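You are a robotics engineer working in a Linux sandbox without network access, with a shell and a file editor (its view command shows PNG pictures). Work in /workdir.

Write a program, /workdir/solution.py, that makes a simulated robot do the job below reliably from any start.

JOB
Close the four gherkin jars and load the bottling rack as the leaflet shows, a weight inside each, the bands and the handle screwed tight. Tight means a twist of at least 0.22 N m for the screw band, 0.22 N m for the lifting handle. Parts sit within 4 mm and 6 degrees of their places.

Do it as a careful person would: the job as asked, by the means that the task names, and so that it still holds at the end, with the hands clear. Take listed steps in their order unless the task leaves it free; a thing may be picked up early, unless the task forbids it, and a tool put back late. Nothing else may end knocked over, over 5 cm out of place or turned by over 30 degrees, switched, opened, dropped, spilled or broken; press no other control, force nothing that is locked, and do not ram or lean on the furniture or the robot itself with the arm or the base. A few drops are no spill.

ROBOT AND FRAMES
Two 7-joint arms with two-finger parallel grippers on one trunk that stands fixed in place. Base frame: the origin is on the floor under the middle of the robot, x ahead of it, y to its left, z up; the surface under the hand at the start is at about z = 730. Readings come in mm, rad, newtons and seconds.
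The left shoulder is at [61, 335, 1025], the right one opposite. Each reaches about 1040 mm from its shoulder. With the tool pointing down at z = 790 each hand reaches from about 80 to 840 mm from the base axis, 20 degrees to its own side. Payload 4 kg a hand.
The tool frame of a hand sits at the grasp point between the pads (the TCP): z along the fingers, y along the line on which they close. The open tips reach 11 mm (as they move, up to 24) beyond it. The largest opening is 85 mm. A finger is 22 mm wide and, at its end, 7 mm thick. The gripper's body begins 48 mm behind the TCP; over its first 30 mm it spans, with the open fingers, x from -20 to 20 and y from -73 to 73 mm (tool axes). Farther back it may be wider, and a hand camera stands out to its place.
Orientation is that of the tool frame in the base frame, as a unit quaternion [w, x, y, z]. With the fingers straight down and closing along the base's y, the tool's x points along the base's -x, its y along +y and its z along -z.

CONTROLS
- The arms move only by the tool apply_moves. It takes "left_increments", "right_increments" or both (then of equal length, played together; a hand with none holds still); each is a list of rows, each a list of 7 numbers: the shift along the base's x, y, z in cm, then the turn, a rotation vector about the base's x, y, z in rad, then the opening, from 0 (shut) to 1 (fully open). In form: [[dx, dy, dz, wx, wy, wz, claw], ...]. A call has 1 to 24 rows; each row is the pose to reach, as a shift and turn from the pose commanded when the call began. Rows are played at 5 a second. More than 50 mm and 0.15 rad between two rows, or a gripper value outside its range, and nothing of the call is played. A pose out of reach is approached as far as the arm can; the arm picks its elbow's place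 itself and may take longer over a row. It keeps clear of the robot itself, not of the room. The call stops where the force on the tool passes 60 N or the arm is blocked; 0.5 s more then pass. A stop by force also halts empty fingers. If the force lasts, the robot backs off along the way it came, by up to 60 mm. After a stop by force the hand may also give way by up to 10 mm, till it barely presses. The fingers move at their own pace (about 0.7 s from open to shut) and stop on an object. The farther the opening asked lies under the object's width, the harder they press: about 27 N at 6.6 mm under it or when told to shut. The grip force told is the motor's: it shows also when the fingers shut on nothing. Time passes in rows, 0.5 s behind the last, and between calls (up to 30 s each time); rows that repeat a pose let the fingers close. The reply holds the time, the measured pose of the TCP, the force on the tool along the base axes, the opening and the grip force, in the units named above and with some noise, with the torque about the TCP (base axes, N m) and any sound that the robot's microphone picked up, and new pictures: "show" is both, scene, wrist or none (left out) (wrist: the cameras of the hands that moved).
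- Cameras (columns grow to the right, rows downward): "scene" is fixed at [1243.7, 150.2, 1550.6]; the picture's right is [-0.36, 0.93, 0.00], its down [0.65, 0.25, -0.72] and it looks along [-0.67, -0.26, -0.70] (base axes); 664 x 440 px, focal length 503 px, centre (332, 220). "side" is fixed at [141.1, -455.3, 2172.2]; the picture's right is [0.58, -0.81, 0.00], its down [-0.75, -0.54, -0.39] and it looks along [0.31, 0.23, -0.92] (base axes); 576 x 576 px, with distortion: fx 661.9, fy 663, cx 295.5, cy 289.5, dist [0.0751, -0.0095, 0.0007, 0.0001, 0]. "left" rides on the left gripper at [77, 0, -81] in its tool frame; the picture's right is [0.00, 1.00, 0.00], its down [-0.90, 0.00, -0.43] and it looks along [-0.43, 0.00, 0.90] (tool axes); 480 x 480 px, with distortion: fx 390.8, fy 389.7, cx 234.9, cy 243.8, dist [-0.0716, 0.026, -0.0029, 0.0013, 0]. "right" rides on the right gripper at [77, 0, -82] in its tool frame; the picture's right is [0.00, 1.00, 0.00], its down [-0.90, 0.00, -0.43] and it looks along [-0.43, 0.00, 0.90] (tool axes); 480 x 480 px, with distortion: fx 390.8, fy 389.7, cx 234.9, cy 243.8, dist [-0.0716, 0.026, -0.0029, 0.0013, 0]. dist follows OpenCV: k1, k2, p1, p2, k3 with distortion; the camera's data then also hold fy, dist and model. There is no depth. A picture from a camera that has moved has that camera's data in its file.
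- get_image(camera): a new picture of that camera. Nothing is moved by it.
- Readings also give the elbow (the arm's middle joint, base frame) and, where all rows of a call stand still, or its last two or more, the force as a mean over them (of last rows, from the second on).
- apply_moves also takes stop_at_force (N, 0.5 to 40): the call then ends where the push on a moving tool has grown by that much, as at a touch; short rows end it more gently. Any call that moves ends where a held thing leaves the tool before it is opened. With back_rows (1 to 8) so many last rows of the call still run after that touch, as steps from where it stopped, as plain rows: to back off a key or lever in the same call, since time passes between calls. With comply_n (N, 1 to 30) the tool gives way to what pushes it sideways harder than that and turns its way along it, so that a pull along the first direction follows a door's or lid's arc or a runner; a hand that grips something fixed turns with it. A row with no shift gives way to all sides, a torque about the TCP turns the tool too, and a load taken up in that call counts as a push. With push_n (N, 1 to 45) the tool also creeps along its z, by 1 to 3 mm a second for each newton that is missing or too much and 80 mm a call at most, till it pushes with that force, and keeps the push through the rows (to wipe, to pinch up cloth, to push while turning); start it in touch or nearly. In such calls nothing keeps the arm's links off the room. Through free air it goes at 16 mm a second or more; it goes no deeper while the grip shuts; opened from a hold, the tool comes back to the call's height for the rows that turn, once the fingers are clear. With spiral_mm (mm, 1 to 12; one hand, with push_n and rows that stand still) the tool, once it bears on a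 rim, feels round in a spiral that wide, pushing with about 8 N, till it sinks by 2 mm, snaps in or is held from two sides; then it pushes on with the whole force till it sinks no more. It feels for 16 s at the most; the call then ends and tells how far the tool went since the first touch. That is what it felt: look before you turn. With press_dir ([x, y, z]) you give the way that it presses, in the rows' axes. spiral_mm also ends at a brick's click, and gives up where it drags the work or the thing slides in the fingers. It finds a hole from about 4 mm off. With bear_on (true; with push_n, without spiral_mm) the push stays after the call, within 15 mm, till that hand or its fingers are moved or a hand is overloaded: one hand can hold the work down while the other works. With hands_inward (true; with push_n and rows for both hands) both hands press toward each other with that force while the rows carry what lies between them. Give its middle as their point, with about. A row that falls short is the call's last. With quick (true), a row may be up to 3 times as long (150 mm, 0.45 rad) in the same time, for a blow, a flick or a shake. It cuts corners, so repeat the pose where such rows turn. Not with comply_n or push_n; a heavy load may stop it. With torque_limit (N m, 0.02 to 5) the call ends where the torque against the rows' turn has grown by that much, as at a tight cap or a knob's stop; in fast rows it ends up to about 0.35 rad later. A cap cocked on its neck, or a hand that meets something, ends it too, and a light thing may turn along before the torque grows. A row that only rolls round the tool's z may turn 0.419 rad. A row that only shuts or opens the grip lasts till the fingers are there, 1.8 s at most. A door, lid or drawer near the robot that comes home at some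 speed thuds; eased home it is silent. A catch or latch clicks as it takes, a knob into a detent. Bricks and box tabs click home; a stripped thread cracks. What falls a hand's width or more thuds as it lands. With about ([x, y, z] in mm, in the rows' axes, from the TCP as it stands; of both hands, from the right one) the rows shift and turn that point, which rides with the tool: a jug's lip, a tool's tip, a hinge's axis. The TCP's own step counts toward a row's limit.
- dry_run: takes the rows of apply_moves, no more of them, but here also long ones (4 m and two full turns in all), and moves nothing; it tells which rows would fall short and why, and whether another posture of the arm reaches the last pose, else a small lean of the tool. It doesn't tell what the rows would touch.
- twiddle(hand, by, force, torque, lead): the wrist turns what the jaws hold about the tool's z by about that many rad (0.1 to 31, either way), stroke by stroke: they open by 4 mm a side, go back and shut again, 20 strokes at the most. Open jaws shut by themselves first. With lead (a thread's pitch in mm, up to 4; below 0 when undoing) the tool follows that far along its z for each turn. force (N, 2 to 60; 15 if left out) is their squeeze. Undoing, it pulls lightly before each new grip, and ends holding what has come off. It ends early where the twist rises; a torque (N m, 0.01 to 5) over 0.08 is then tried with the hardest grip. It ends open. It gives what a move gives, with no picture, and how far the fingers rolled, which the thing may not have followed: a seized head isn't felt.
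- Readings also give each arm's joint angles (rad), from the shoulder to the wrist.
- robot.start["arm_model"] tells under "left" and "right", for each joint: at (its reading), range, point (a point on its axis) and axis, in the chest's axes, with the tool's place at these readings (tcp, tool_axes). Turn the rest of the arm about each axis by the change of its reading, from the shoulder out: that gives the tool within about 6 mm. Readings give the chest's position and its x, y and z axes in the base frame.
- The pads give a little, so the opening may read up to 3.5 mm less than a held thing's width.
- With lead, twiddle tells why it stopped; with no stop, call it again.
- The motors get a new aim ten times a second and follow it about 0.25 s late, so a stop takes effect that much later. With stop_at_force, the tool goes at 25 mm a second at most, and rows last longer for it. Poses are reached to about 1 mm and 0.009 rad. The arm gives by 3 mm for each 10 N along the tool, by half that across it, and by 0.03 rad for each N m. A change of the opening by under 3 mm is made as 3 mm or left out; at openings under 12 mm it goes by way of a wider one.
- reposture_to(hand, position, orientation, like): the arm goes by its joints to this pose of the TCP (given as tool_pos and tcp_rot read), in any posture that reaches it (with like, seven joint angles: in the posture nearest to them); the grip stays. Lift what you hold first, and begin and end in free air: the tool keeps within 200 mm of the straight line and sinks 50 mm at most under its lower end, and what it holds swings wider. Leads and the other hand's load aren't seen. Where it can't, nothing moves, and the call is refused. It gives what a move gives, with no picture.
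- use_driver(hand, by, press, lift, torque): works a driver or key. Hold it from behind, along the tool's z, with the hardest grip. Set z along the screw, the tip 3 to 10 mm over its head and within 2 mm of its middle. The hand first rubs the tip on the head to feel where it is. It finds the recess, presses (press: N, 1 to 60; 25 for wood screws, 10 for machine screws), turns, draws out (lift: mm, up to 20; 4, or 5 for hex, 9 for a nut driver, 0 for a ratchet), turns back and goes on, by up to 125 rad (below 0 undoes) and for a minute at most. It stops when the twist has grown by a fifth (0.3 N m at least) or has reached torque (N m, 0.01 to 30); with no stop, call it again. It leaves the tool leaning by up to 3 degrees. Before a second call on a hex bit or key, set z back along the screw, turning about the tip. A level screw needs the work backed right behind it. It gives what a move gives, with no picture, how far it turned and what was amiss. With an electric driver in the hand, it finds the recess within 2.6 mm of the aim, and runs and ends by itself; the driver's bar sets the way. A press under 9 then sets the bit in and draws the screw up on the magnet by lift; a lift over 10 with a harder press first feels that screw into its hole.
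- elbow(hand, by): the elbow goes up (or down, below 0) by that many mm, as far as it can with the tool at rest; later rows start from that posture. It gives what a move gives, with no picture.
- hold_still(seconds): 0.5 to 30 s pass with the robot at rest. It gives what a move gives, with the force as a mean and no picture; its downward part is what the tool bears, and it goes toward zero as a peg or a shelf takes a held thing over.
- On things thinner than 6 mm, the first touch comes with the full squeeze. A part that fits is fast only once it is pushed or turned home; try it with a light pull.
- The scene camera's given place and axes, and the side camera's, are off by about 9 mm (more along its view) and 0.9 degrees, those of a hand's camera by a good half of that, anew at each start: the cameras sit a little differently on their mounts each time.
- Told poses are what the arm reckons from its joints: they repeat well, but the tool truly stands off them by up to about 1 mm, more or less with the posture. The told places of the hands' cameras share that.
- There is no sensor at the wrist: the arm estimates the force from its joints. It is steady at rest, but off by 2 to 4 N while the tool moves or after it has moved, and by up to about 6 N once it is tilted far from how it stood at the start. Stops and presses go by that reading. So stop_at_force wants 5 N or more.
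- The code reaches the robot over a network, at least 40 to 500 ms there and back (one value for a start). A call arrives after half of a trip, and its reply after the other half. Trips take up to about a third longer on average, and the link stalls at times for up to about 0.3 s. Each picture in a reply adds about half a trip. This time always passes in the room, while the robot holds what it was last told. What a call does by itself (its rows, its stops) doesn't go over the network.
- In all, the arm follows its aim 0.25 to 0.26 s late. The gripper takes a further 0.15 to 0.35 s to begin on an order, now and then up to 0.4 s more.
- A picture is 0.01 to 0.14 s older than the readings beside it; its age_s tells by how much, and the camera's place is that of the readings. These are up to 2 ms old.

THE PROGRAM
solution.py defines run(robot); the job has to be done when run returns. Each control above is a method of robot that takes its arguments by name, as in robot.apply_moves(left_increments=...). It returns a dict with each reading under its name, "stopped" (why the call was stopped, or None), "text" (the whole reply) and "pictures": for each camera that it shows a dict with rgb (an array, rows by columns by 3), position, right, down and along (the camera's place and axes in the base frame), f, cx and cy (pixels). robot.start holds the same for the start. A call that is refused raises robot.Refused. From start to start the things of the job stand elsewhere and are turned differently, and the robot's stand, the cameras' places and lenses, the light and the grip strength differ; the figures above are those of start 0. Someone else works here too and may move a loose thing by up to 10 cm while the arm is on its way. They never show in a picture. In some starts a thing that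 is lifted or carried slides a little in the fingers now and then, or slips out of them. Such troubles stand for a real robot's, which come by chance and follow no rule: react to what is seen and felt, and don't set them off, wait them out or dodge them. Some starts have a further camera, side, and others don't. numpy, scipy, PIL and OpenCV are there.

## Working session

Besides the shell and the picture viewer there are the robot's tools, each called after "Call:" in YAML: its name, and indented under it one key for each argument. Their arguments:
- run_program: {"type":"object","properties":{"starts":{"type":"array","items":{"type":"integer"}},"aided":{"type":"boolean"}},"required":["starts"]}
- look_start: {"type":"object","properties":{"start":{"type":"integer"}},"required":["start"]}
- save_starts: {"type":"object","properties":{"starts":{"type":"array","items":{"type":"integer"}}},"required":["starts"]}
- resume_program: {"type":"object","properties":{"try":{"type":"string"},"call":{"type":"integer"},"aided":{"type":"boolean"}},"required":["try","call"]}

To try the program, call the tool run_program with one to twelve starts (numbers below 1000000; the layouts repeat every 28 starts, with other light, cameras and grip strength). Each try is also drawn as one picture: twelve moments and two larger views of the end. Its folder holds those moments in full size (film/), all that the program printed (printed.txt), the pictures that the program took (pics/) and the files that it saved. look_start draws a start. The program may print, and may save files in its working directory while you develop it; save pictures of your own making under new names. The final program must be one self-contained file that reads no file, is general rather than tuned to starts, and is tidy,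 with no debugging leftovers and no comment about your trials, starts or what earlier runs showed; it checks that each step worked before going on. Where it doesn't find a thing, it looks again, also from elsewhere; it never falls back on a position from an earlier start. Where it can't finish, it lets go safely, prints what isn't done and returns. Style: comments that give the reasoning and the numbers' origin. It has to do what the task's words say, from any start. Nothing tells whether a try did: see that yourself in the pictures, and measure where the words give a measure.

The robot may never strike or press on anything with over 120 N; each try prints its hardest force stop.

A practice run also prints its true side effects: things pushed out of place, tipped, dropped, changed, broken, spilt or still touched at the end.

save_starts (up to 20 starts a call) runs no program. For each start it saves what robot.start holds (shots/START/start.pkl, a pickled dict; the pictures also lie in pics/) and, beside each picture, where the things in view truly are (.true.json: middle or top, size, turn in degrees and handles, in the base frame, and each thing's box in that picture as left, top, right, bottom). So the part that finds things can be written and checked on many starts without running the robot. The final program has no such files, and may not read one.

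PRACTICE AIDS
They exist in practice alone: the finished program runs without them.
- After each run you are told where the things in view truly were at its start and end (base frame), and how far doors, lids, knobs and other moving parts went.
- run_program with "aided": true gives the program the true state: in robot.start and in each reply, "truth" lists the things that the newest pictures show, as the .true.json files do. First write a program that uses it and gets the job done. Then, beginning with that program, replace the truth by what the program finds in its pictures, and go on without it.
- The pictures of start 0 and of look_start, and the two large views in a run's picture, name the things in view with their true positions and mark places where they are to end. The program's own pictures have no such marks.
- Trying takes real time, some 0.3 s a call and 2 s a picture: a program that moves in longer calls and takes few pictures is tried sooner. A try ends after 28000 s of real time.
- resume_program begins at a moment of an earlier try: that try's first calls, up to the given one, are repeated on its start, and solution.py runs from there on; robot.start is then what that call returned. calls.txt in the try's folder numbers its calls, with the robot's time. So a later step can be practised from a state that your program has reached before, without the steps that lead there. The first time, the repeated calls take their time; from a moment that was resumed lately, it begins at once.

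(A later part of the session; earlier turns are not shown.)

View /tmp/g.png

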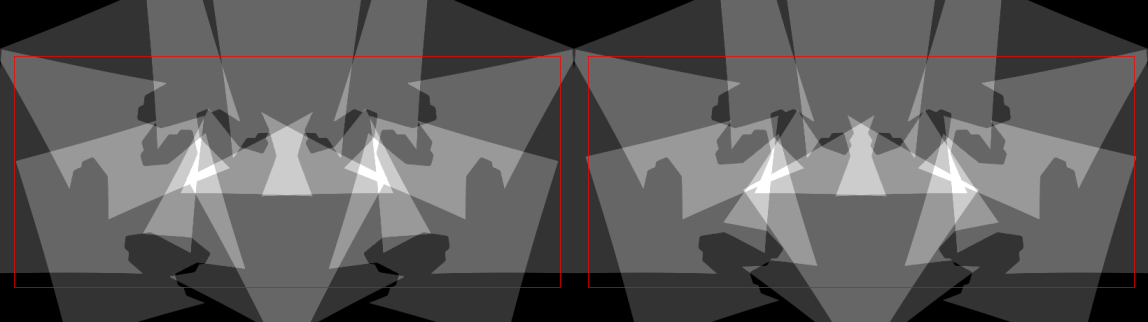

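```bash
cd /workdir; ls; wc -l src/*; cat src/a_head.py src/b_shapes.py src/b_sparts.py
```

```text
build.py
cal0.py
cam.py
dev.py
eng0.py
explib.py
grid.py
lab.py
meas.py
mont.py
mounts.pkl
pics
runs
scenes
shots
solution.py
src
start0
summ.py
t
    9 src/a_head.py
  133 src/b_shapes.py
  116 src/b_sparts.py
  114 src/c_view.py
   61 src/d_calibrate.py
   72 src/d_fit.py
   96 src/d_map.py
  131 src/e_arm.py
  127 src/f_plan.py
  152 src/g_scene.py
  429 src/h_job.py
   31 src/z_dev.py
 1471 total
import itertools
from dataclasses import dataclass

import cv2
import numpy as np
from scipy import ndimage, optimize
from scipy.spatial.transform import Rotation

TABLE = 730.0


# ---------------------------------------------------------------- geometry

def turn(axis, angle):
    """The matrix of a turn about the x (0), y (1) or z (2) axis."""
    return Rotation.from_rotvec(np.eye(3)[axis] * angle).as_matrix()


def wrap(angle, period=2 * np.pi):
    return (angle + period / 2) % period - period / 2


def unit(angle):
    return np.array([np.cos(angle), np.sin(angle)])


def bearing(vector):
    return np.arctan2(vector[1], vector[0])


def apart(a, b):
    """The level distance between two points."""
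    return float(np.hypot(a[0] - b[0], a[1] - b[1]))


class Pose:
    """A place p and the matrix R whose columns are the axes."""

    def __init__(self, p=(0, 0, 0), R=None):
        self.p = np.array(p, float)
        self.R = np.eye(3) if R is None else np.array(R, float)

    @staticmethod
    def level(xy, yaw=0.0, z=TABLE):
        return Pose([xy[0], xy[1], z], turn(2, yaw))

    def __call__(self, points):
        return np.asarray(points, float) @ self.R.T + self.p

    def __matmul__(self, other):
        return Pose(self(other.p), self.R @ other.R)

    def inverse(self):
        return Pose(-self.R.T @ self.p, self.R.T)

    def shifted(self, by):
        return Pose(self.p + by, self.R)

    @property
    def yaw(self):
        return bearing((self.R[1, 1], -self.R[0, 1]))

    @property
    def lean(self):
        return float(np.arccos(np.clip(self.R[2, 2], -1, 1)))


class Prism:
    """A rectangle with round corners (a circle at the extreme), drawn up along z.

    A prism of no height is a mere line on a surface and hides nothing.
    """

    def __init__(self, half_x, half_y, corner, low, high, gap=2.5):
        points, normals = [], []
        for k, signs in enumerate(((1, 1), (-1, 1), (-1, -1), (1, -1))):
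            centre = np.multiply(signs, (half_x - corner, half_y - corner))
            count = max(4, int(np.ceil(corner * np.pi / 2 / gap))) if corner else 0
            for i in range(count):
                normals.append(unit((k + (i + 0.5) / count) * np.pi / 2))
                points.append(centre + corner * normals[-1])
            out, along = unit((k + 1) * np.pi / 2), unit((k + 2) * np.pi / 2)
            length = 2 * ((half_x, half_y)[k % 2] - corner)
            count = int(np.ceil(length / gap))
            for i in range(count):
                normals.append(out)
                points.append(centre + corner * out + along * length * (i + 0.5) / count)
        self.points, self.normals = np.array(points), np.array(normals)
        self.low, self.high, self.gap = low, high, gap
        _, first = np.unique(self.normals.round(4) + 0.0, axis=0, return_index=True)
        self.faces = np.vstack([np.c_[self.normals[first], np.zeros(len(first))], [[0, 0, 1], [0, 0, -1]]])
        self.offsets = np.r_[(self.normals * self.points).sum(1)[first], high, -low]

    def rim(self, z):
        return np.c_[self.points, np.full(len(self.points), float(z))]

    def edges(self, eye):
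        """Points on the edges that face the eye, and the edges' directions there."""
        facing = ((eye[:2] - self.points) * self.normals).sum(1) > 0
        along = np.c_[-self.normals[:, 1], self.normals[:, 0], np.zeros(len(facing))]
        if self.low == self.high:
            return self.rim(self.high), along
        top, foot = facing | (eye[2] > self.high), facing | (eye[2] < self.low)
        points, ways = [self.rim(self.high)[top], self.rim(self.low)[foot]], [along[top], along[foot]]
        heights = np.arange(self.low + self.gap / 2, self.high, self.gap)
        for i in np.flatnonzero(facing != np.roll(facing, 1)):
            points.append(np.c_[np.tile((self.points[i] + self.points[i - 1]) / 2, (len(heights), 1)), heights])
            ways.append(np.tile([0.0, 0.0, 1.0], (len(heights), 1)))
        return np.vstack(points), np.vstack(ways)

    def hides(self, points, eye, grow):
        """Whether the line from each point to the eye passes through the prism."""
        if self.low == self.high:
            return np.zeros(len(points), bool)
        room = self.offsets + grow - points @ self.faces.T
        rate = (eye - points) @ self.faces.T
        share = room / np.where(np.abs(rate) < 1e-9, 1e-9, rate)
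        enter = np.where(rate <= -1e-9, share, 0).max(1)
        leave = np.where(rate > -1e-9, share, 1).min(1)
        return enter < leave


def block(half_x, half_y, corner, low, high, at=(0, 0)):
    """A shape is a list of prisms, each with its pose. This one has a single prism."""
    return [(Prism(half_x, half_y, corner, low, high), Pose([*at, 0]))]


def disc(radius, low, high):
    return block(radius, radius, radius, low, high)


def placed(shape, pose):
    return [(prism, pose @ own) for prism, own in shape]


def hidden(points, eye, shape, grow=-0.3):
    """Which points lie behind the shape. It is shrunk a little, so as not to hide its own edges."""
    mask = np.zeros(len(points), bool)
    for prism, pose in shape:
        back = pose.inverse()
        mask |= prism.hides(back(points), back(eye), grow)
    return mask


# ---------------------------------------------------------------- the parts
# Sizes are in mm, measured in close pictures; heights count from a part's own foot.

@dataclass(frozen=True)
class Grip:
    height: float           # of the line that is pinched
    depth: float            # how far the fingers reach below that line
    width: float
    opening: float          # on the way in and out
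    flats: tuple = None     # the turns at which the fingers meet flats; None if round
    ahead: float = 0.0      # of the part's origin, along its x


@dataclass(eq=False)
class Kind:
    name: str
    shape: list
    bulk: list              # upright cylinders that hold it: x, y, radius, top
    period: float           # the turn after which it looks the same; 0 if round
    colour: str
    patch: tuple            # a ring of that colour: inner and outer radius, height
    radius: float           # beyond this the table shows
    grip: Grip
    other_grip: Grip = None     # for fetching it, where the first doesn't get at it

    def grips(self, lean):
        """A round part's first grip is too shallow for leaning fingers."""
        return [grip for grip in (self.other_grip, self.grip) if grip and (grip is self.other_grip or grip.flats or not lean)]


QUARTER = np.pi / 2
POCKETS = [(47, 47), (47, -47), (-47, -47), (-47, 47)]
RACK = Kind(
    "rack",
    block(90, 90, 0, 0, 6.5) + disc(8, 6.5, 106) + disc(4, 106, 138)
    + [part for at in POCKETS
       for part in block(29.75, 29.75, 0, 6.5, 28.5, at) + block(27.5, 27.5, 0, 28.5, 28.5, at)],
    [(0, 0, 8, 138)] + [(*at, 42, 28.5) for at in POCKETS] + [(x, y, 42, 7) for x in (-60, 0, 60) for y in (-60, 0, 60)],
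    QUARTER, "any", (0, 86, 15), 127, Grip(92, 13, 16, 50))
JAR = Kind(
    "jar", block(26, 26, 14, 0, 59) + disc(23.5, 66, 90) + disc(20.3, 90, 90), [(0, 0, 31, 62), (0, 0, 24, 90)],
    QUARTER, "green", (0, 22, 50), 31, Grip(53, 7.5, 52, 70, tuple(np.arange(4) * QUARTER)), Grip(78, 11, 47, 68))
WEIGHT = Kind(
    "weight", disc(19, 1, 6.5) + disc(7, 6.5, 20), [(0, 0, 19, 6.5), (0, 0, 7, 20)],
    0, "pale", (0, 17, 6.5), 19, Grip(17.5, 3, 14, 30), Grip(14, 5.5, 14, 34))
LID = Kind(
    "lid", disc(23.5, 5.5, 12) + disc(19, 12, 12), [(0, 0, 23.5, 12)],
    0, "pale", (19, 23, 12), 23.5, Grip(9, 4, 47, 62), Grip(9, 6, 47, 62))
BAND = Kind(
    "band", disc(27.5, 0, 22) + disc(17.7, 22, 22), [(0, 0, 27.5, 22)],
    0, "gold", (19, 26.5, 22), 27.5, Grip(16, 5, 55, 70), Grip(13, 9, 55, 70))
# The ring's hub has eight flats, which lie between the spokes.
RING = Kind(
    "ring",
    disc(70.7, 3, 3) + disc(61, 3, 3) + block(60, 4, 0, 3, 3) + block(4, 60, 0, 3, 3)
    + disc(11.5, 3, 18) + disc(4.3, 18, 18),
    [(0, 0, 71, 3), (0, 0, 12, 18)],
    QUARTER, "grey", (62, 70, 3), 71, Grip(12, 6.5, 22, 44, tuple((np.arange(8) + 0.5) * QUARTER / 2)))
# The handle's bar runs along y, and the fingers take it by the ends.
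HANDLE = Kind(
    "handle", disc(10.5, 0, 18) + block(8.5, 30, 2, 18, 36), [(0, y, 12, 36) for y in (-20, 0, 20)],
    np.pi, "dark", (0, 9, 36), 31, Grip(27, 7, 60, 74, (0, np.pi)))
# On its side, the handle has its bar's middle over the origin and its boss toward x.
ON_SIDE = Pose([27, 0, 9.5], turn(1, -QUARTER))
LYING_HANDLE = Kind(
    "handle", placed(HANDLE.shape, ON_SIDE), [(0, y, 12, 19) for y in (-20, 0, 20)] + [(17, 0, 13, 21)],
    2 * np.pi, "dark", (0, 12, 14), 31, Grip(9.5, 5.5, 60, 74, (0, np.pi)),
    Grip(10, 6, 36, 52, (QUARTER, -QUARTER), 9))


@dataclass(eq=False)
class Thing:
    kind: Kind
    pose: Pose

    @property
    def shape(self):
        return placed(self.kind.shape, self.pose)

    @property
    def top(self):
        return self.bulk[:, 3].max()

    @property
    def bulk(self):
        """Its cylinders in the base frame."""
        own = np.array(self.kind.bulk, float)
        tops = self.pose(own[:, [0, 1, 3]])
        return np.c_[tops[:, :2], own[:, 2], tops[:, 2]]


def shape_of(things):
    return [part for thing in things for part in thing.shape]


@dataclass(frozen=True)
class Seat:
    """Where a kind goes in the rack. The heights are those of its foot over the table."""
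    kind: Kind
    places: list
    entry: float            # here it would land on a rim if it were off centre
    lowest: float           # this far it is lowered
    final: float            # here it ends, after falling or being screwed down
    release: float          # the opening that frees it without touching anything else
    lead: float = 0         # its thread's pitch


# The leaflet's order. The fingers can't follow a weight into the neck, so it falls the last few mm.
SEATS = [Seat(JAR, POCKETS, 28.5, 7, 7, 60),
         Seat(WEIGHT, POCKETS, 97, 77.5, 69, 20),
         Seat(LID, POCKETS, 97, 91, 91, 56),
         Seat(BAND, POCKETS, 103, 88, 83, 63, 3.5),
         Seat(RING, [(0, 0)], 138, 106, 106, 40),
         Seat(HANDLE, [(0, 0)], 138, 130, 124, 76, 1.5)]
```

```bash
cd /workdir; cat src/e_arm.py src/f_plan.py
```

```text
# ---------------------------------------------------------------- arms

DOWN = np.diag([-1.0, 1.0, -1.0])
UPPER_ARM, FOREARM, WRIST = 421.0, 314.0, 309.5     # from arm_model; WRIST ends at the grasp point
STRETCH = 720.0     # shoulder to wrist, a little short of the straight arm
STEEP = 1.3         # the upper arm's slope; near upright, the shoulder's joints spin against each other
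BEND = 1.85         # of the wrist, which has 2.04 rad
ROLL = 2.1          # used to either side of the middle; the joint has 3.05 rad


class Hitch(Exception):
    """A step didn't go as planned. It can be tried again after a new look at the table."""


def tool_pose(aim):
    """The pose of an aim: x, y, z, the turn about the vertical, and the fingers' lean toward the camera."""
    (sin_turn, sin_lean), (cos_turn, cos_lean) = np.sin(aim[3:]), np.cos(aim[3:])
    return Pose(aim[:3], np.array([[cos_turn * cos_lean, -sin_turn, cos_turn * sin_lean],
                                   [sin_turn * cos_lean, cos_turn, sin_turn * sin_lean],
                                   [-sin_lean, 0, cos_lean]]) @ DOWN)


def raised(aim, by):
    return aim + np.array([0, 0, by, 0, 0])


def line(start, end, step=45.0, swing=0.14):
    """Aims from start (left out) to end, within the limits of a row."""
    change = np.subtract(end, start)
    count = max(np.linalg.norm(change[:3]) / step, np.linalg.norm(change[3:]) / swing, 1)
    return np.linspace(start, end, int(np.ceil(count - 1e-6)) + 1)[1:]


class Arm:
    def __init__(self, robot, side):
        self.robot, self.side = robot, side
        self.sign = 1 if side == "left" else -1
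        self.shoulder = np.array([61.0, 335.0 * self.sign, 1025.0])
        self.mount, self.cast = np.zeros(6), None
        self.load = self.grip = self.held = None    # the thing in the fingers, and its pose in the tool's frame
        self.read(robot.start)
        self.claw = min(self.width, 85.0)
        # The last joint tells on which side of its range the tool's turn lies.
        self.aim = np.zeros(5)
        self.aim[3] = self.mid_roll(self.tool.p) - self.sign * robot.start[side + "_joint angles"][6]
        self.adopt_reading()

    def read(self, reply):
        w, x, y, z = reply[self.side + "_tcp_rot"]
        self.tool = Pose(reply[self.side + "_tool_pos"], Rotation.from_quat([x, y, z, w]).as_matrix())
        self.width = float(reply[self.side + "_grip_width"])
        self.twist = float(reply[self.side + "_torque"][2])
        self.swivel = float(reply[self.side + "_joint angles"][2])
        self.picture = reply.get("pictures", {}).get(self.side)

    def adopt_reading(self):
        """Takes the measured pose as the commanded one, so that later rows count from where the tool is."""
        yaw = self.aim[3] + wrap(self.tool.yaw - self.aim[3])
        fingers = self.tool.R[:, 2]
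        self.aim = np.r_[self.tool.p, yaw, np.arctan2(-fingers[:2] @ unit(yaw), -fingers[2])]
        self.command = self.tool

    def mid_roll(self, xy):
        """The turn at which the wrist is in the middle of its range: the camera on the far side."""
        return bearing(np.subtract(xy[:2], self.shoulder[:2])) + self.sign * np.pi

    def nearest_roll(self, xy, yaw, period=2 * np.pi):
        """Of the turns that equal yaw up to the period, the one nearest to the middle of the range."""
        return self.mid_roll(xy) + wrap(yaw - self.mid_roll(xy), period)

    def reaches(self, aim, slack=0.0):
        tool = tool_pose(aim)
        wrist = tool([0, 0, -WRIST]) - self.shoulder
        span = np.linalg.norm(wrist)
        if not 320 - 3 * slack < span < STRETCH + slack or abs(aim[3] - self.mid_roll(aim)) > ROLL + slack / 20:
            return False
        # The slopes of upper arm and forearm with the elbow up, by the law of cosines.
        upper, fore = (np.arcsin(wrist[2] / span) + sign * np.arccos((own ** 2 + span ** 2 - other ** 2) / (2 * own * span))
                       for sign, own, other in ((1, UPPER_ARM, FOREARM), (-1, FOREARM, UPPER_ARM)))
        forearm = np.r_[np.cos(fore) * unit(bearing(wrist)), np.sin(fore)]
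        return upper < STEEP + slack / 200 and forearm @ tool.R[:, 2] > np.cos(BEND)

    def raise_elbow(self):
        """The elbow drifts sideways over many moves; left so, it would run the shoulder into its stop."""
        if abs(self.swivel) > 0.35:
            self.read(self.robot.elbow(hand=self.side, by=200))
            note("elbow", self.side, self.swivel, (self.tool.p - self.aim[:3]).round(1))

    def play(self, path, rest=0, show=False, **limits):
        """Goes through the aims and rests some rows at the last. Returns whether it was stopped."""
        path = list(path) + [path[-1]] * rest
        while path:
            poses = [tool_pose(aim) for aim in path[:24]]
            rows = [[*((pose.p - self.command.p) / 10).tolist(),
                     *Rotation.from_matrix(pose.R @ self.command.R.T).as_rotvec().tolist(),
                     float(self.claw / 85)] for pose in poses]
            reply = self.robot.apply_moves(**{self.side + "_increments": rows}, **limits,
                                           show="wrist" if show and len(path) <= 24 else "none")
            self.read(reply)
            trace(self, reply, path[:24], limits)
            if reply["stopped"]:
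                self.resume(reply, path[:24])
                return True
            self.aim, self.command = np.array(path[len(poses) - 1], float), poses[-1]
            path = path[24:]
        return False

    def resume(self, reply, path):
        """After a stop, the command lies on the path as far along as the tool got, or is the measured pose."""
        dense = np.vstack([np.linspace(a, b, 30) for a, b in zip([self.aim] + path, path)])
        off = np.linalg.norm(dense[:, :3] - self.tool.p, axis=1) + 30 * np.abs(wrap(dense[:, 3] - self.tool.yaw))
        self.aim = dense[np.argmin(off)]
        self.command = tool_pose(self.aim)
        if "row's line" not in reply["text"]:
            self.adopt_reading()

    def go(self, aim, step=45.0, swing=0.14, **options):
        return self.play(line(self.aim, aim, step, swing), **options)

    def set_claw(self, opening):
        self.claw = opening
        self.play([self.aim], rest=1)

    def view(self):
        """The picture that came with the last reply, or else a new one."""
        picture = self.picture or self.robot.get_image(camera=self.side)["pictures"][self.side]
        view = View(picture, self.tool, self.width, self.mount)
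        keep(self, picture)
        return view


# ---------------------------------------------------------------- keeping clear
# Obstacles are upright cylinders on the table, in rows of x, y, radius and top.

def box_points(spans, gap=14.0):
    return np.array(list(itertools.product(*(np.linspace(a, b, int((b - a) // gap) + 2) for a, b in spans))))


def cylinder_points(x, y, radius, heights):
    angles = np.linspace(0, 2 * np.pi, int(radius / 2) + 6, endpoint=False)
    return np.array([[x + radius * np.cos(a), y + radius * np.sin(a), z] for a in angles for z in heights])


# The palm, the camera, the box opposite it, the module behind both, the gripper's body and the wrist.
HAND = np.vstack([box_points(spans) for spans in (((-20, 20), (-44, 44), (-47, -46)),
                                                  ((65, 101), (-14, 14), (-113, -80)),
                                                  ((-54, -28), (-22, 22), (-120, -80)),
                                                  ((40, 84), (-45, 45), (-160, -138)))]
                 + [cylinder_points(0, 0, 38, range(-150, -50, 23)), cylinder_points(0, 0, 50, range(-350, -150, 38))])


def hand_points(opening, width=None):
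    """Points on the hand, in the tool's frame, with the fingers open and also shut to a width."""
    finger = np.vstack([box_points(box) for gap in {opening, width or opening} for box in finger_boxes(gap)])
    return np.vstack([HAND, finger, finger * (1, -1, 1)])


def load_points(kind, held):
    return held(np.vstack([cylinder_points(x, y, radius, (0, top / 2, top)) for x, y, radius, top in kind.bulk]
                          + [np.zeros((1, 3))]))


def gaps(points, obstacles, within):
    """For each point and each obstacle near them: the level gap, and the point's height over its top."""
    spread = obstacles[:, 2:3] + within
    near = obstacles[((points[:, :2].min(0) - spread < obstacles[:, :2])
                      & (obstacles[:, :2] < points[:, :2].max(0) + spread)).all(1)]
    return (np.hypot(points[:, :1] - near[:, 0], points[:, 1:2] - near[:, 1]) - near[:, 2],
            points[:, 2:] - near[:, 3])


def clearance(aim, points, obstacles, ample=14.0):
    """How far the points stay from the obstacles at this aim, and so on the way straight down to it."""
    return np.maximum(*gaps(tool_pose(aim)(points), obstacles, ample)).min(initial=ample)


def passing_height(aim, points, obstacles, floor, margin=18.0):
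    """The tool's least height at which the points stay over the floor and the margin off the obstacles."""
    points = tool_pose(aim)(points)
    level, over = gaps(points, obstacles, margin)
    return aim[2] + max(floor - points[:, 2].min(), margin - over[level < margin].min(initial=np.inf))


def lay_path(start, via, end, points, obstacles, floor):
    """Aims through the via that pass over the obstacles no higher than need be; None if a wall is in the way."""
    walls = np.isinf(obstacles[:, 3])
    path = np.vstack([start, line(start, via, 28), line(via, end, 28)])
    least = min(4, *(clearance(aim, points, obstacles[walls]) for aim in (start, end)))
    if any(clearance(aim, points, obstacles[walls]) < least for aim in path):
        return None
    heights = ndimage.maximum_filter1d([passing_height(aim, points, obstacles[~walls], floor) for aim in path], 3)
    heights[[0, -1]] = np.maximum(heights[[0, -1]], (start[2], end[2]))
    # One rise and one fall, each of 30 mm a row at the most.
    heights = np.minimum(np.maximum.accumulate(heights), np.maximum.accumulate(heights[::-1])[::-1])
    order = np.arange(len(path))
    path[:, 2] = (heights - 30 * np.abs(order - order[:, None])).max(1)
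    return path


def route(arm, start, end, points, obstacles, floor):
    """Aims that lead up, across and down to the end; None if there is no way.

    Detours to either side are weighed too, since a load is safer near the table.
    Close to a wall the hand may have to do its turning early or late.
    """
    for share in (0.5, 1, 0):
        options = []
        for aside in (0, 90, -90, 180, -180):
            via = np.r_[(start + end)[:3] / 2, (start + share * (end - start))[3:]]
            via[:2] += aside * unit(bearing(end - start) + QUARTER)
            path = lay_path(start, via, end, points, obstacles, floor)
            if path is not None and all(arm.reaches(aim, slack=14) for aim in path[2:]):
                options.append((path[:, 2].mean() + abs(aside) / 8, path))
        if options:
            corners = np.vstack([start, min(options, key=lambda option: option[0])[1], end])
            return np.vstack([line(a, b) for a, b in zip(corners, corners[1:])])
    return None


# ---------------------------------------------------------------- taking and setting down

@dataclass(eq=False)
class Grasp:
    arm: Arm
    thing: Thing
    grip: Grip
    yaw: float
    lean: float
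    merit: float = 0.0

    @property
    def aim(self):
        """Puts the pads' lowest corner the grip's depth under the pinched line, and that line amid the pads."""
        sin, cos = np.sin(self.lean), np.cos(self.lean)
        inset = min(11, self.grip.depth / (2 * sin + 1e-9))
        pinch = [inset - 11, 0, tip_reach(self.grip.width) - (self.grip.depth - inset * sin) / cos]
        aim = np.array([0, 0, 0, self.yaw, self.lean])
        aim[:3] = self.thing.pose([self.grip.ahead, 0, self.grip.height]) - tool_pose(aim)(pinch)
        return aim

    @property
    def look(self):
        """Straight above the aim, with the fingertips 45 mm over the thing: there it fills the picture's middle."""
        return raised(self.aim, self.thing.top - (TABLE + self.grip.height - self.grip.depth) + 45)

    @property
    def held(self):
        return tool_pose(self.aim).inverse() @ self.thing.pose


def aim_to_hold(held, foot, yaw):
    """The aim, with this turn, that holds a thing upright with its foot at that point."""
    up = held.R[:, 2]
    aim = np.array([0, 0, 0, yaw, np.arctan2(up[0], -up[2])])
    aim[:3] = foot - tool_pose(aim)(held.p)
    return aim
```

```bash
cd /workdir; cat src/g_scene.py src/z_dev.py build.py
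```

```text
# ---------------------------------------------------------------- what is known of the table

# Where the left camera looks from (the right one mirrors it): x, y, z, roll and lean. The high
# pictures cover the table; the low ones, rolled against each other, pin the camera's mount down.
HIGH_VIEWS = [(470, 120, 1090, -1.0, 0.445), (730, 110, 1070, 0.3, 0.6), (720, 400, 1070, 0.3, 0.6),
              (600, 430, 1090, 1.3, 0.6), (440, 400, 1090, 1.0, 0.445)]
LOW_VIEWS = [(510, 310, 905, 1.5, 0.0), (480, 290, 905, 0.0, 0.2), (520, 260, 905, -1.5, 0.2)]
PARKED = (400, 440, 1020, 0.0, 0.0)
LEANS = np.radians([0, 12, 24, 35, 45, 53, 60, 66])


def mirrored(arm, x, y, z, roll, lean):
    return np.array([x, arm.sign * y, z, arm.mid_roll((x, arm.sign * y)) + arm.sign * roll, lean])


class Scene:
    """The rack, the things in it and the loose things, and what the arms can do among them."""

    def __init__(self, arms):
        self.arms = arms
        self.rack, self.loose = None, []
        self.loaded = {}            # by kind and place in the rack
        self.doubted = None         # one of these that a picture failed to confirm
        self.room = self.walls = None
        self.dice, self.setbacks = np.random.default_rng(0), 0

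    @property
    def assembly(self):
        return [self.rack, *self.loaded.values()]

    def move_assembly(self, change):
        for thing in self.assembly:
            thing.pose = change @ thing.pose

    def open_places(self, seat):
        return [place for place in seat.places if (seat.kind, place) not in self.loaded]

    def take_stock(self, views):
        """Finds the rack and the loose things anew. Returns whether none is missing."""
        survey = Survey(views)
        racks = survey.find([RACK], 1, [])
        if not racks:
            raise Hitch("the rack isn't seen")
        self.rack = self.rack or racks[0]
        # The rack looks the same after a quarter turn; its load goes with the least turn.
        yaw = self.rack.pose.yaw + wrap(racks[0].pose.yaw - self.rack.pose.yaw, QUARTER)
        self.move_assembly(Pose.level(racks[0].pose.p, yaw) @ self.rack.pose.inverse())
        self.loose, complete = [], True
        # Plain colours come first: the holes of bands and the shadows of jars are as dark as the handle.
        for seat in sorted(SEATS, key=lambda seat: [BAND, LID, WEIGHT, JAR, RING, HANDLE].index(seat.kind)):
            doubted = self.doubted is not None and self.doubted[0] is seat.kind
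            count = len(self.open_places(seat))
            kinds = [LYING_HANDLE, HANDLE] if seat.kind is HANDLE else [seat.kind]
            found = survey.find(kinds, count + doubted, [self.rack, *self.loose]) if count + doubted else []
            if len(found) > count:
                del self.loaded[self.doubted]
            self.loose += found
            complete &= len(found) >= count
        self.doubted = None
        self.room, self.walls = survey.ground([self.rack, *self.loose])
        return complete

    def others(self, thing):
        return [other for other in self.assembly + self.loose if other is not thing]

    def obstacles(self, arm, without=None):
        """All that the arm has to keep off, with the other hand at its parking place."""
        parked = [PARKED[0], -arm.sign * PARKED[1], 105, np.inf]
        return np.vstack([self.walls, parked, *(thing.bulk for thing in self.others(without))])

    def route(self, arm, start, end, points, without, floor):
        return route(arm, start, end, points, self.obstacles(arm, without), floor)

    def grasps(self, thing, grip, lean, turns=None, instead_of=None):
        """The ways in which either hand can take the thing at this lean without touching another."""
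        points = hand_points(grip.opening, grip.width)
        for arm in self.arms:
            obstacles = self.obstacles(arm, instead_of or thing)
            for turn_by in turns or grip.flats or np.radians(np.arange(0, 360, 12)):
                grasp = Grasp(arm, thing, grip, arm.nearest_roll(thing.pose.p, thing.pose.yaw + turn_by), lean)
                if not (arm.reaches(grasp.aim) and arm.reaches(grasp.look)):
                    continue
                room = clearance(grasp.aim, points, obstacles)
                if room > 4:
                    # Room counts most, then little turning and a short way. After a setback
                    # chance has a say too, so that the same try isn't simply made again.
                    grasp.merit = (room - 2 * abs(grasp.yaw - arm.mid_roll(thing.pose.p))
                                   - apart(thing.pose.p, arm.shoulder) / 100 + self.dice.uniform(0, 3 * self.setbacks))
                    yield grasp

    def can_take(self, moved, thing, arms=None):
        """Whether one of the arms could take the thing from straight above if it stood like `moved`."""
        return any(grasp.arm in (arms or self.arms) for grasp in self.grasps(moved, moved.kind.grip, 0, instead_of=thing))

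    def places_for(self, arm, seat):
        """The seat's open places over which this hand can stand upright, a finger's length above the rim."""
        points = {place: self.rack.pose([*place, seat.entry + 60]) for place in self.open_places(seat)}
        return [place for place, point in points.items() if arm.reaches(np.r_[point, arm.mid_roll(point), 0])]

    def free_spot(self, arm, start, thing, kind, held, opening, accept):
        """The aim that sets a held thing down close by, with room around it, where `accept` agrees."""
        cells, room = CELLS[::10, ::10].reshape(-1, 2), self.room[::10, ::10].ravel() + 5
        obstacles = self.obstacles(arm, thing)
        for x, y, radius, _ in obstacles[np.isfinite(obstacles[:, 3])]:
            room = np.minimum(room, np.hypot(cells[:, 0] - x, cells[:, 1] - y) - radius)
        room = room - kind.radius
        cost = np.linalg.norm(cells - start[:2], axis=1) + 8 * np.maximum(45 - room, 0)
        span = np.min([np.linalg.norm(cells - each.shoulder[:2], axis=1) for each in self.arms], 0)
        usable = np.flatnonzero((room > 20) & (span < 670))
        hand = hand_points(opening)
        for cell in cells[usable[np.argsort(cost[usable])]]:
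            for turn_by in sorted(np.radians(np.arange(-180, 180, 30)), key=abs):
                aim = aim_to_hold(held, np.r_[cell, TABLE], arm.nearest_roll(cell, start[3] + turn_by))
                if (arm.reaches(aim, slack=-10) and clearance(aim, hand, obstacles) > 10
                        and accept(Thing(kind, tool_pose(aim) @ held))
                        and self.route(arm, start, raised(aim, 15), np.vstack([hand, load_points(kind, held)]),
                                       thing, TABLE + 15) is not None):
                    return aim
        return None

    def plan_shift(self, things, accept):
        """A grasp on one of the things, leaning no more than need be, and the aim that sets it down."""
        for lean in LEANS:
            grasps = []
            for thing in things:
                grasps += [grasp for grip in thing.kind.grips(lean) for grasp in self.grasps(thing, grip, lean)]
            for grasp in sorted(grasps, key=lambda grasp: -grasp.merit)[:2]:
                thing = grasp.thing
                aim = self.free_spot(grasp.arm, grasp.aim, thing, thing.kind, grasp.held, grasp.grip.opening,
                                     lambda moved: accept(moved, thing))
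                if aim is not None:
                    return grasp, aim
        return None

    def in_lane(self, thing, goal, margin):
        """Whether the thing is within the margin of the ground that the rack sweeps on its way to the goal."""
        corners = self.rack.pose([[x, y, 0] for x in (-90, 90) for y in (-90, 90)])[:, :2]
        lane = cv2.convexHull(np.vstack([corners, corners + goal - self.rack.pose.p[:2]]).astype(np.float32))
        return -cv2.pointPolygonTest(lane, tuple(map(float, thing.pose.p[:2])), True) < thing.kind.radius + margin

    def span_to(self, xy):
        return max(apart(xy, arm.shoulder) for arm in self.arms)

    def place_for_rack(self):
        """A place where both hands can work on it from above, with the fewest things in the way."""
        half = 90 * np.abs(unit(self.rack.pose.yaw)).sum()
        cells = CELLS[::5, ::5][self.room[::5, ::5] > half + 12]
        cells = [cell for cell in cells if self.span_to(cell) < 612] or sorted(cells, key=self.span_to)[:1]
        return min(cells, key=lambda cell: apart(cell, self.rack.pose.p)
                   + 120 * sum(self.in_lane(thing, cell, 12) for thing in self.loose))


import pickle as _pickle, time as _time
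_S = {"n": 0, "t": 0.0, "t0": _time.time(), "k": 0}
def note(*a):
    with open("notes.txt", "a") as f:
        print(_S["n"], f"{_S['t']:.0f}", *a, file=f)
def trace(arm, reply, path, limits):
    _S["n"] += 1; _S["t"] = reply["time_s"]
    s = arm.side
    with open("trace.txt", "a") as f:
        print(_S["n"], f"{_S['t']:.1f}", s, len(path), "aim", np.round(path[-1], 2).tolist(), "err", (arm.tool.p - path[-1][:3]).round(1).tolist(),
              "rot", round(float(np.degrees(Rotation.from_matrix(arm.tool.R @ tool_pose(path[-1]).R.T).magnitude())), 1), "w", arm.width, "F", reply[s + "_wrist_force"], "T", arm.twist,
              "q", reply[s + "_joint angles"], "elbow", reply[s + "_elbow"], limits or "", "STOP " + str(reply["stopped"])[:110] if reply["stopped"] else "",
              [l[:120] for l in reply["text"].split("\n") if "sound" in l or "heard" in l or "short" in l], file=f)
def keep(arm, picture):
    with open("views.pkl", "ab") as f:
        _pickle.dump(dict(n=_S["n"], side=arm.side, pic={k: v for k, v in picture.items() if k != "rgb"}, jpg=cv2.imencode(".png", np.asarray(picture["rgb"]))[1].tobytes() if False else None, p=arm.tool.p, R=arm.tool.R, width=arm.width, mount=arm.mount, cast=arm.cast,
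                          held=None if arm.load is None else (arm.load.kind.name, arm.held.p, arm.held.R), state=_state()), f)
_JOB = []
def _state():
    if not _JOB or _JOB[0].scene.rack is None: return None
    sc = _JOB[0].scene
    names = {id(v): k for k, v in globals().items() if isinstance(v, Kind)}
    f = lambda t: (names[id(t.kind)], t.pose.p, t.pose.R)
    return dict(assembly=[f(t) for t in sc.assembly], loose=[f(t) for t in sc.loose])
def dump(job):
    _JOB[:] = [job]
    _S["k"] += 1
    _pickle.dump(dict(_state(), room=job.scene.room.astype(np.float16), walls=job.scene.walls), open(f"scene{_S['k']}.pkl", "wb"))
    note("scene", [(t.kind.name, *t.pose.p[:2].round().astype(int).tolist()) for t in [job.scene.rack] + job.scene.loose], "cpu", round(_time.process_time()))
"""build.py [final] -> solution.py"""
import glob,re,sys
final=len(sys.argv)>1
s=''.join(open(f).read() for f in sorted(glob.glob('/workdir/src/[a-y]_*.py')))
if final: s=re.sub(r'^ +(note|trace|keep|dump)\(.*\n','',s,flags=re.M)
else: s+=open('/workdir/src/z_dev.py').read()
compile(s,'solution.py','exec'); open('/workdir/solution.py','w').write(s); print(len(s.splitlines()),'lines')
```

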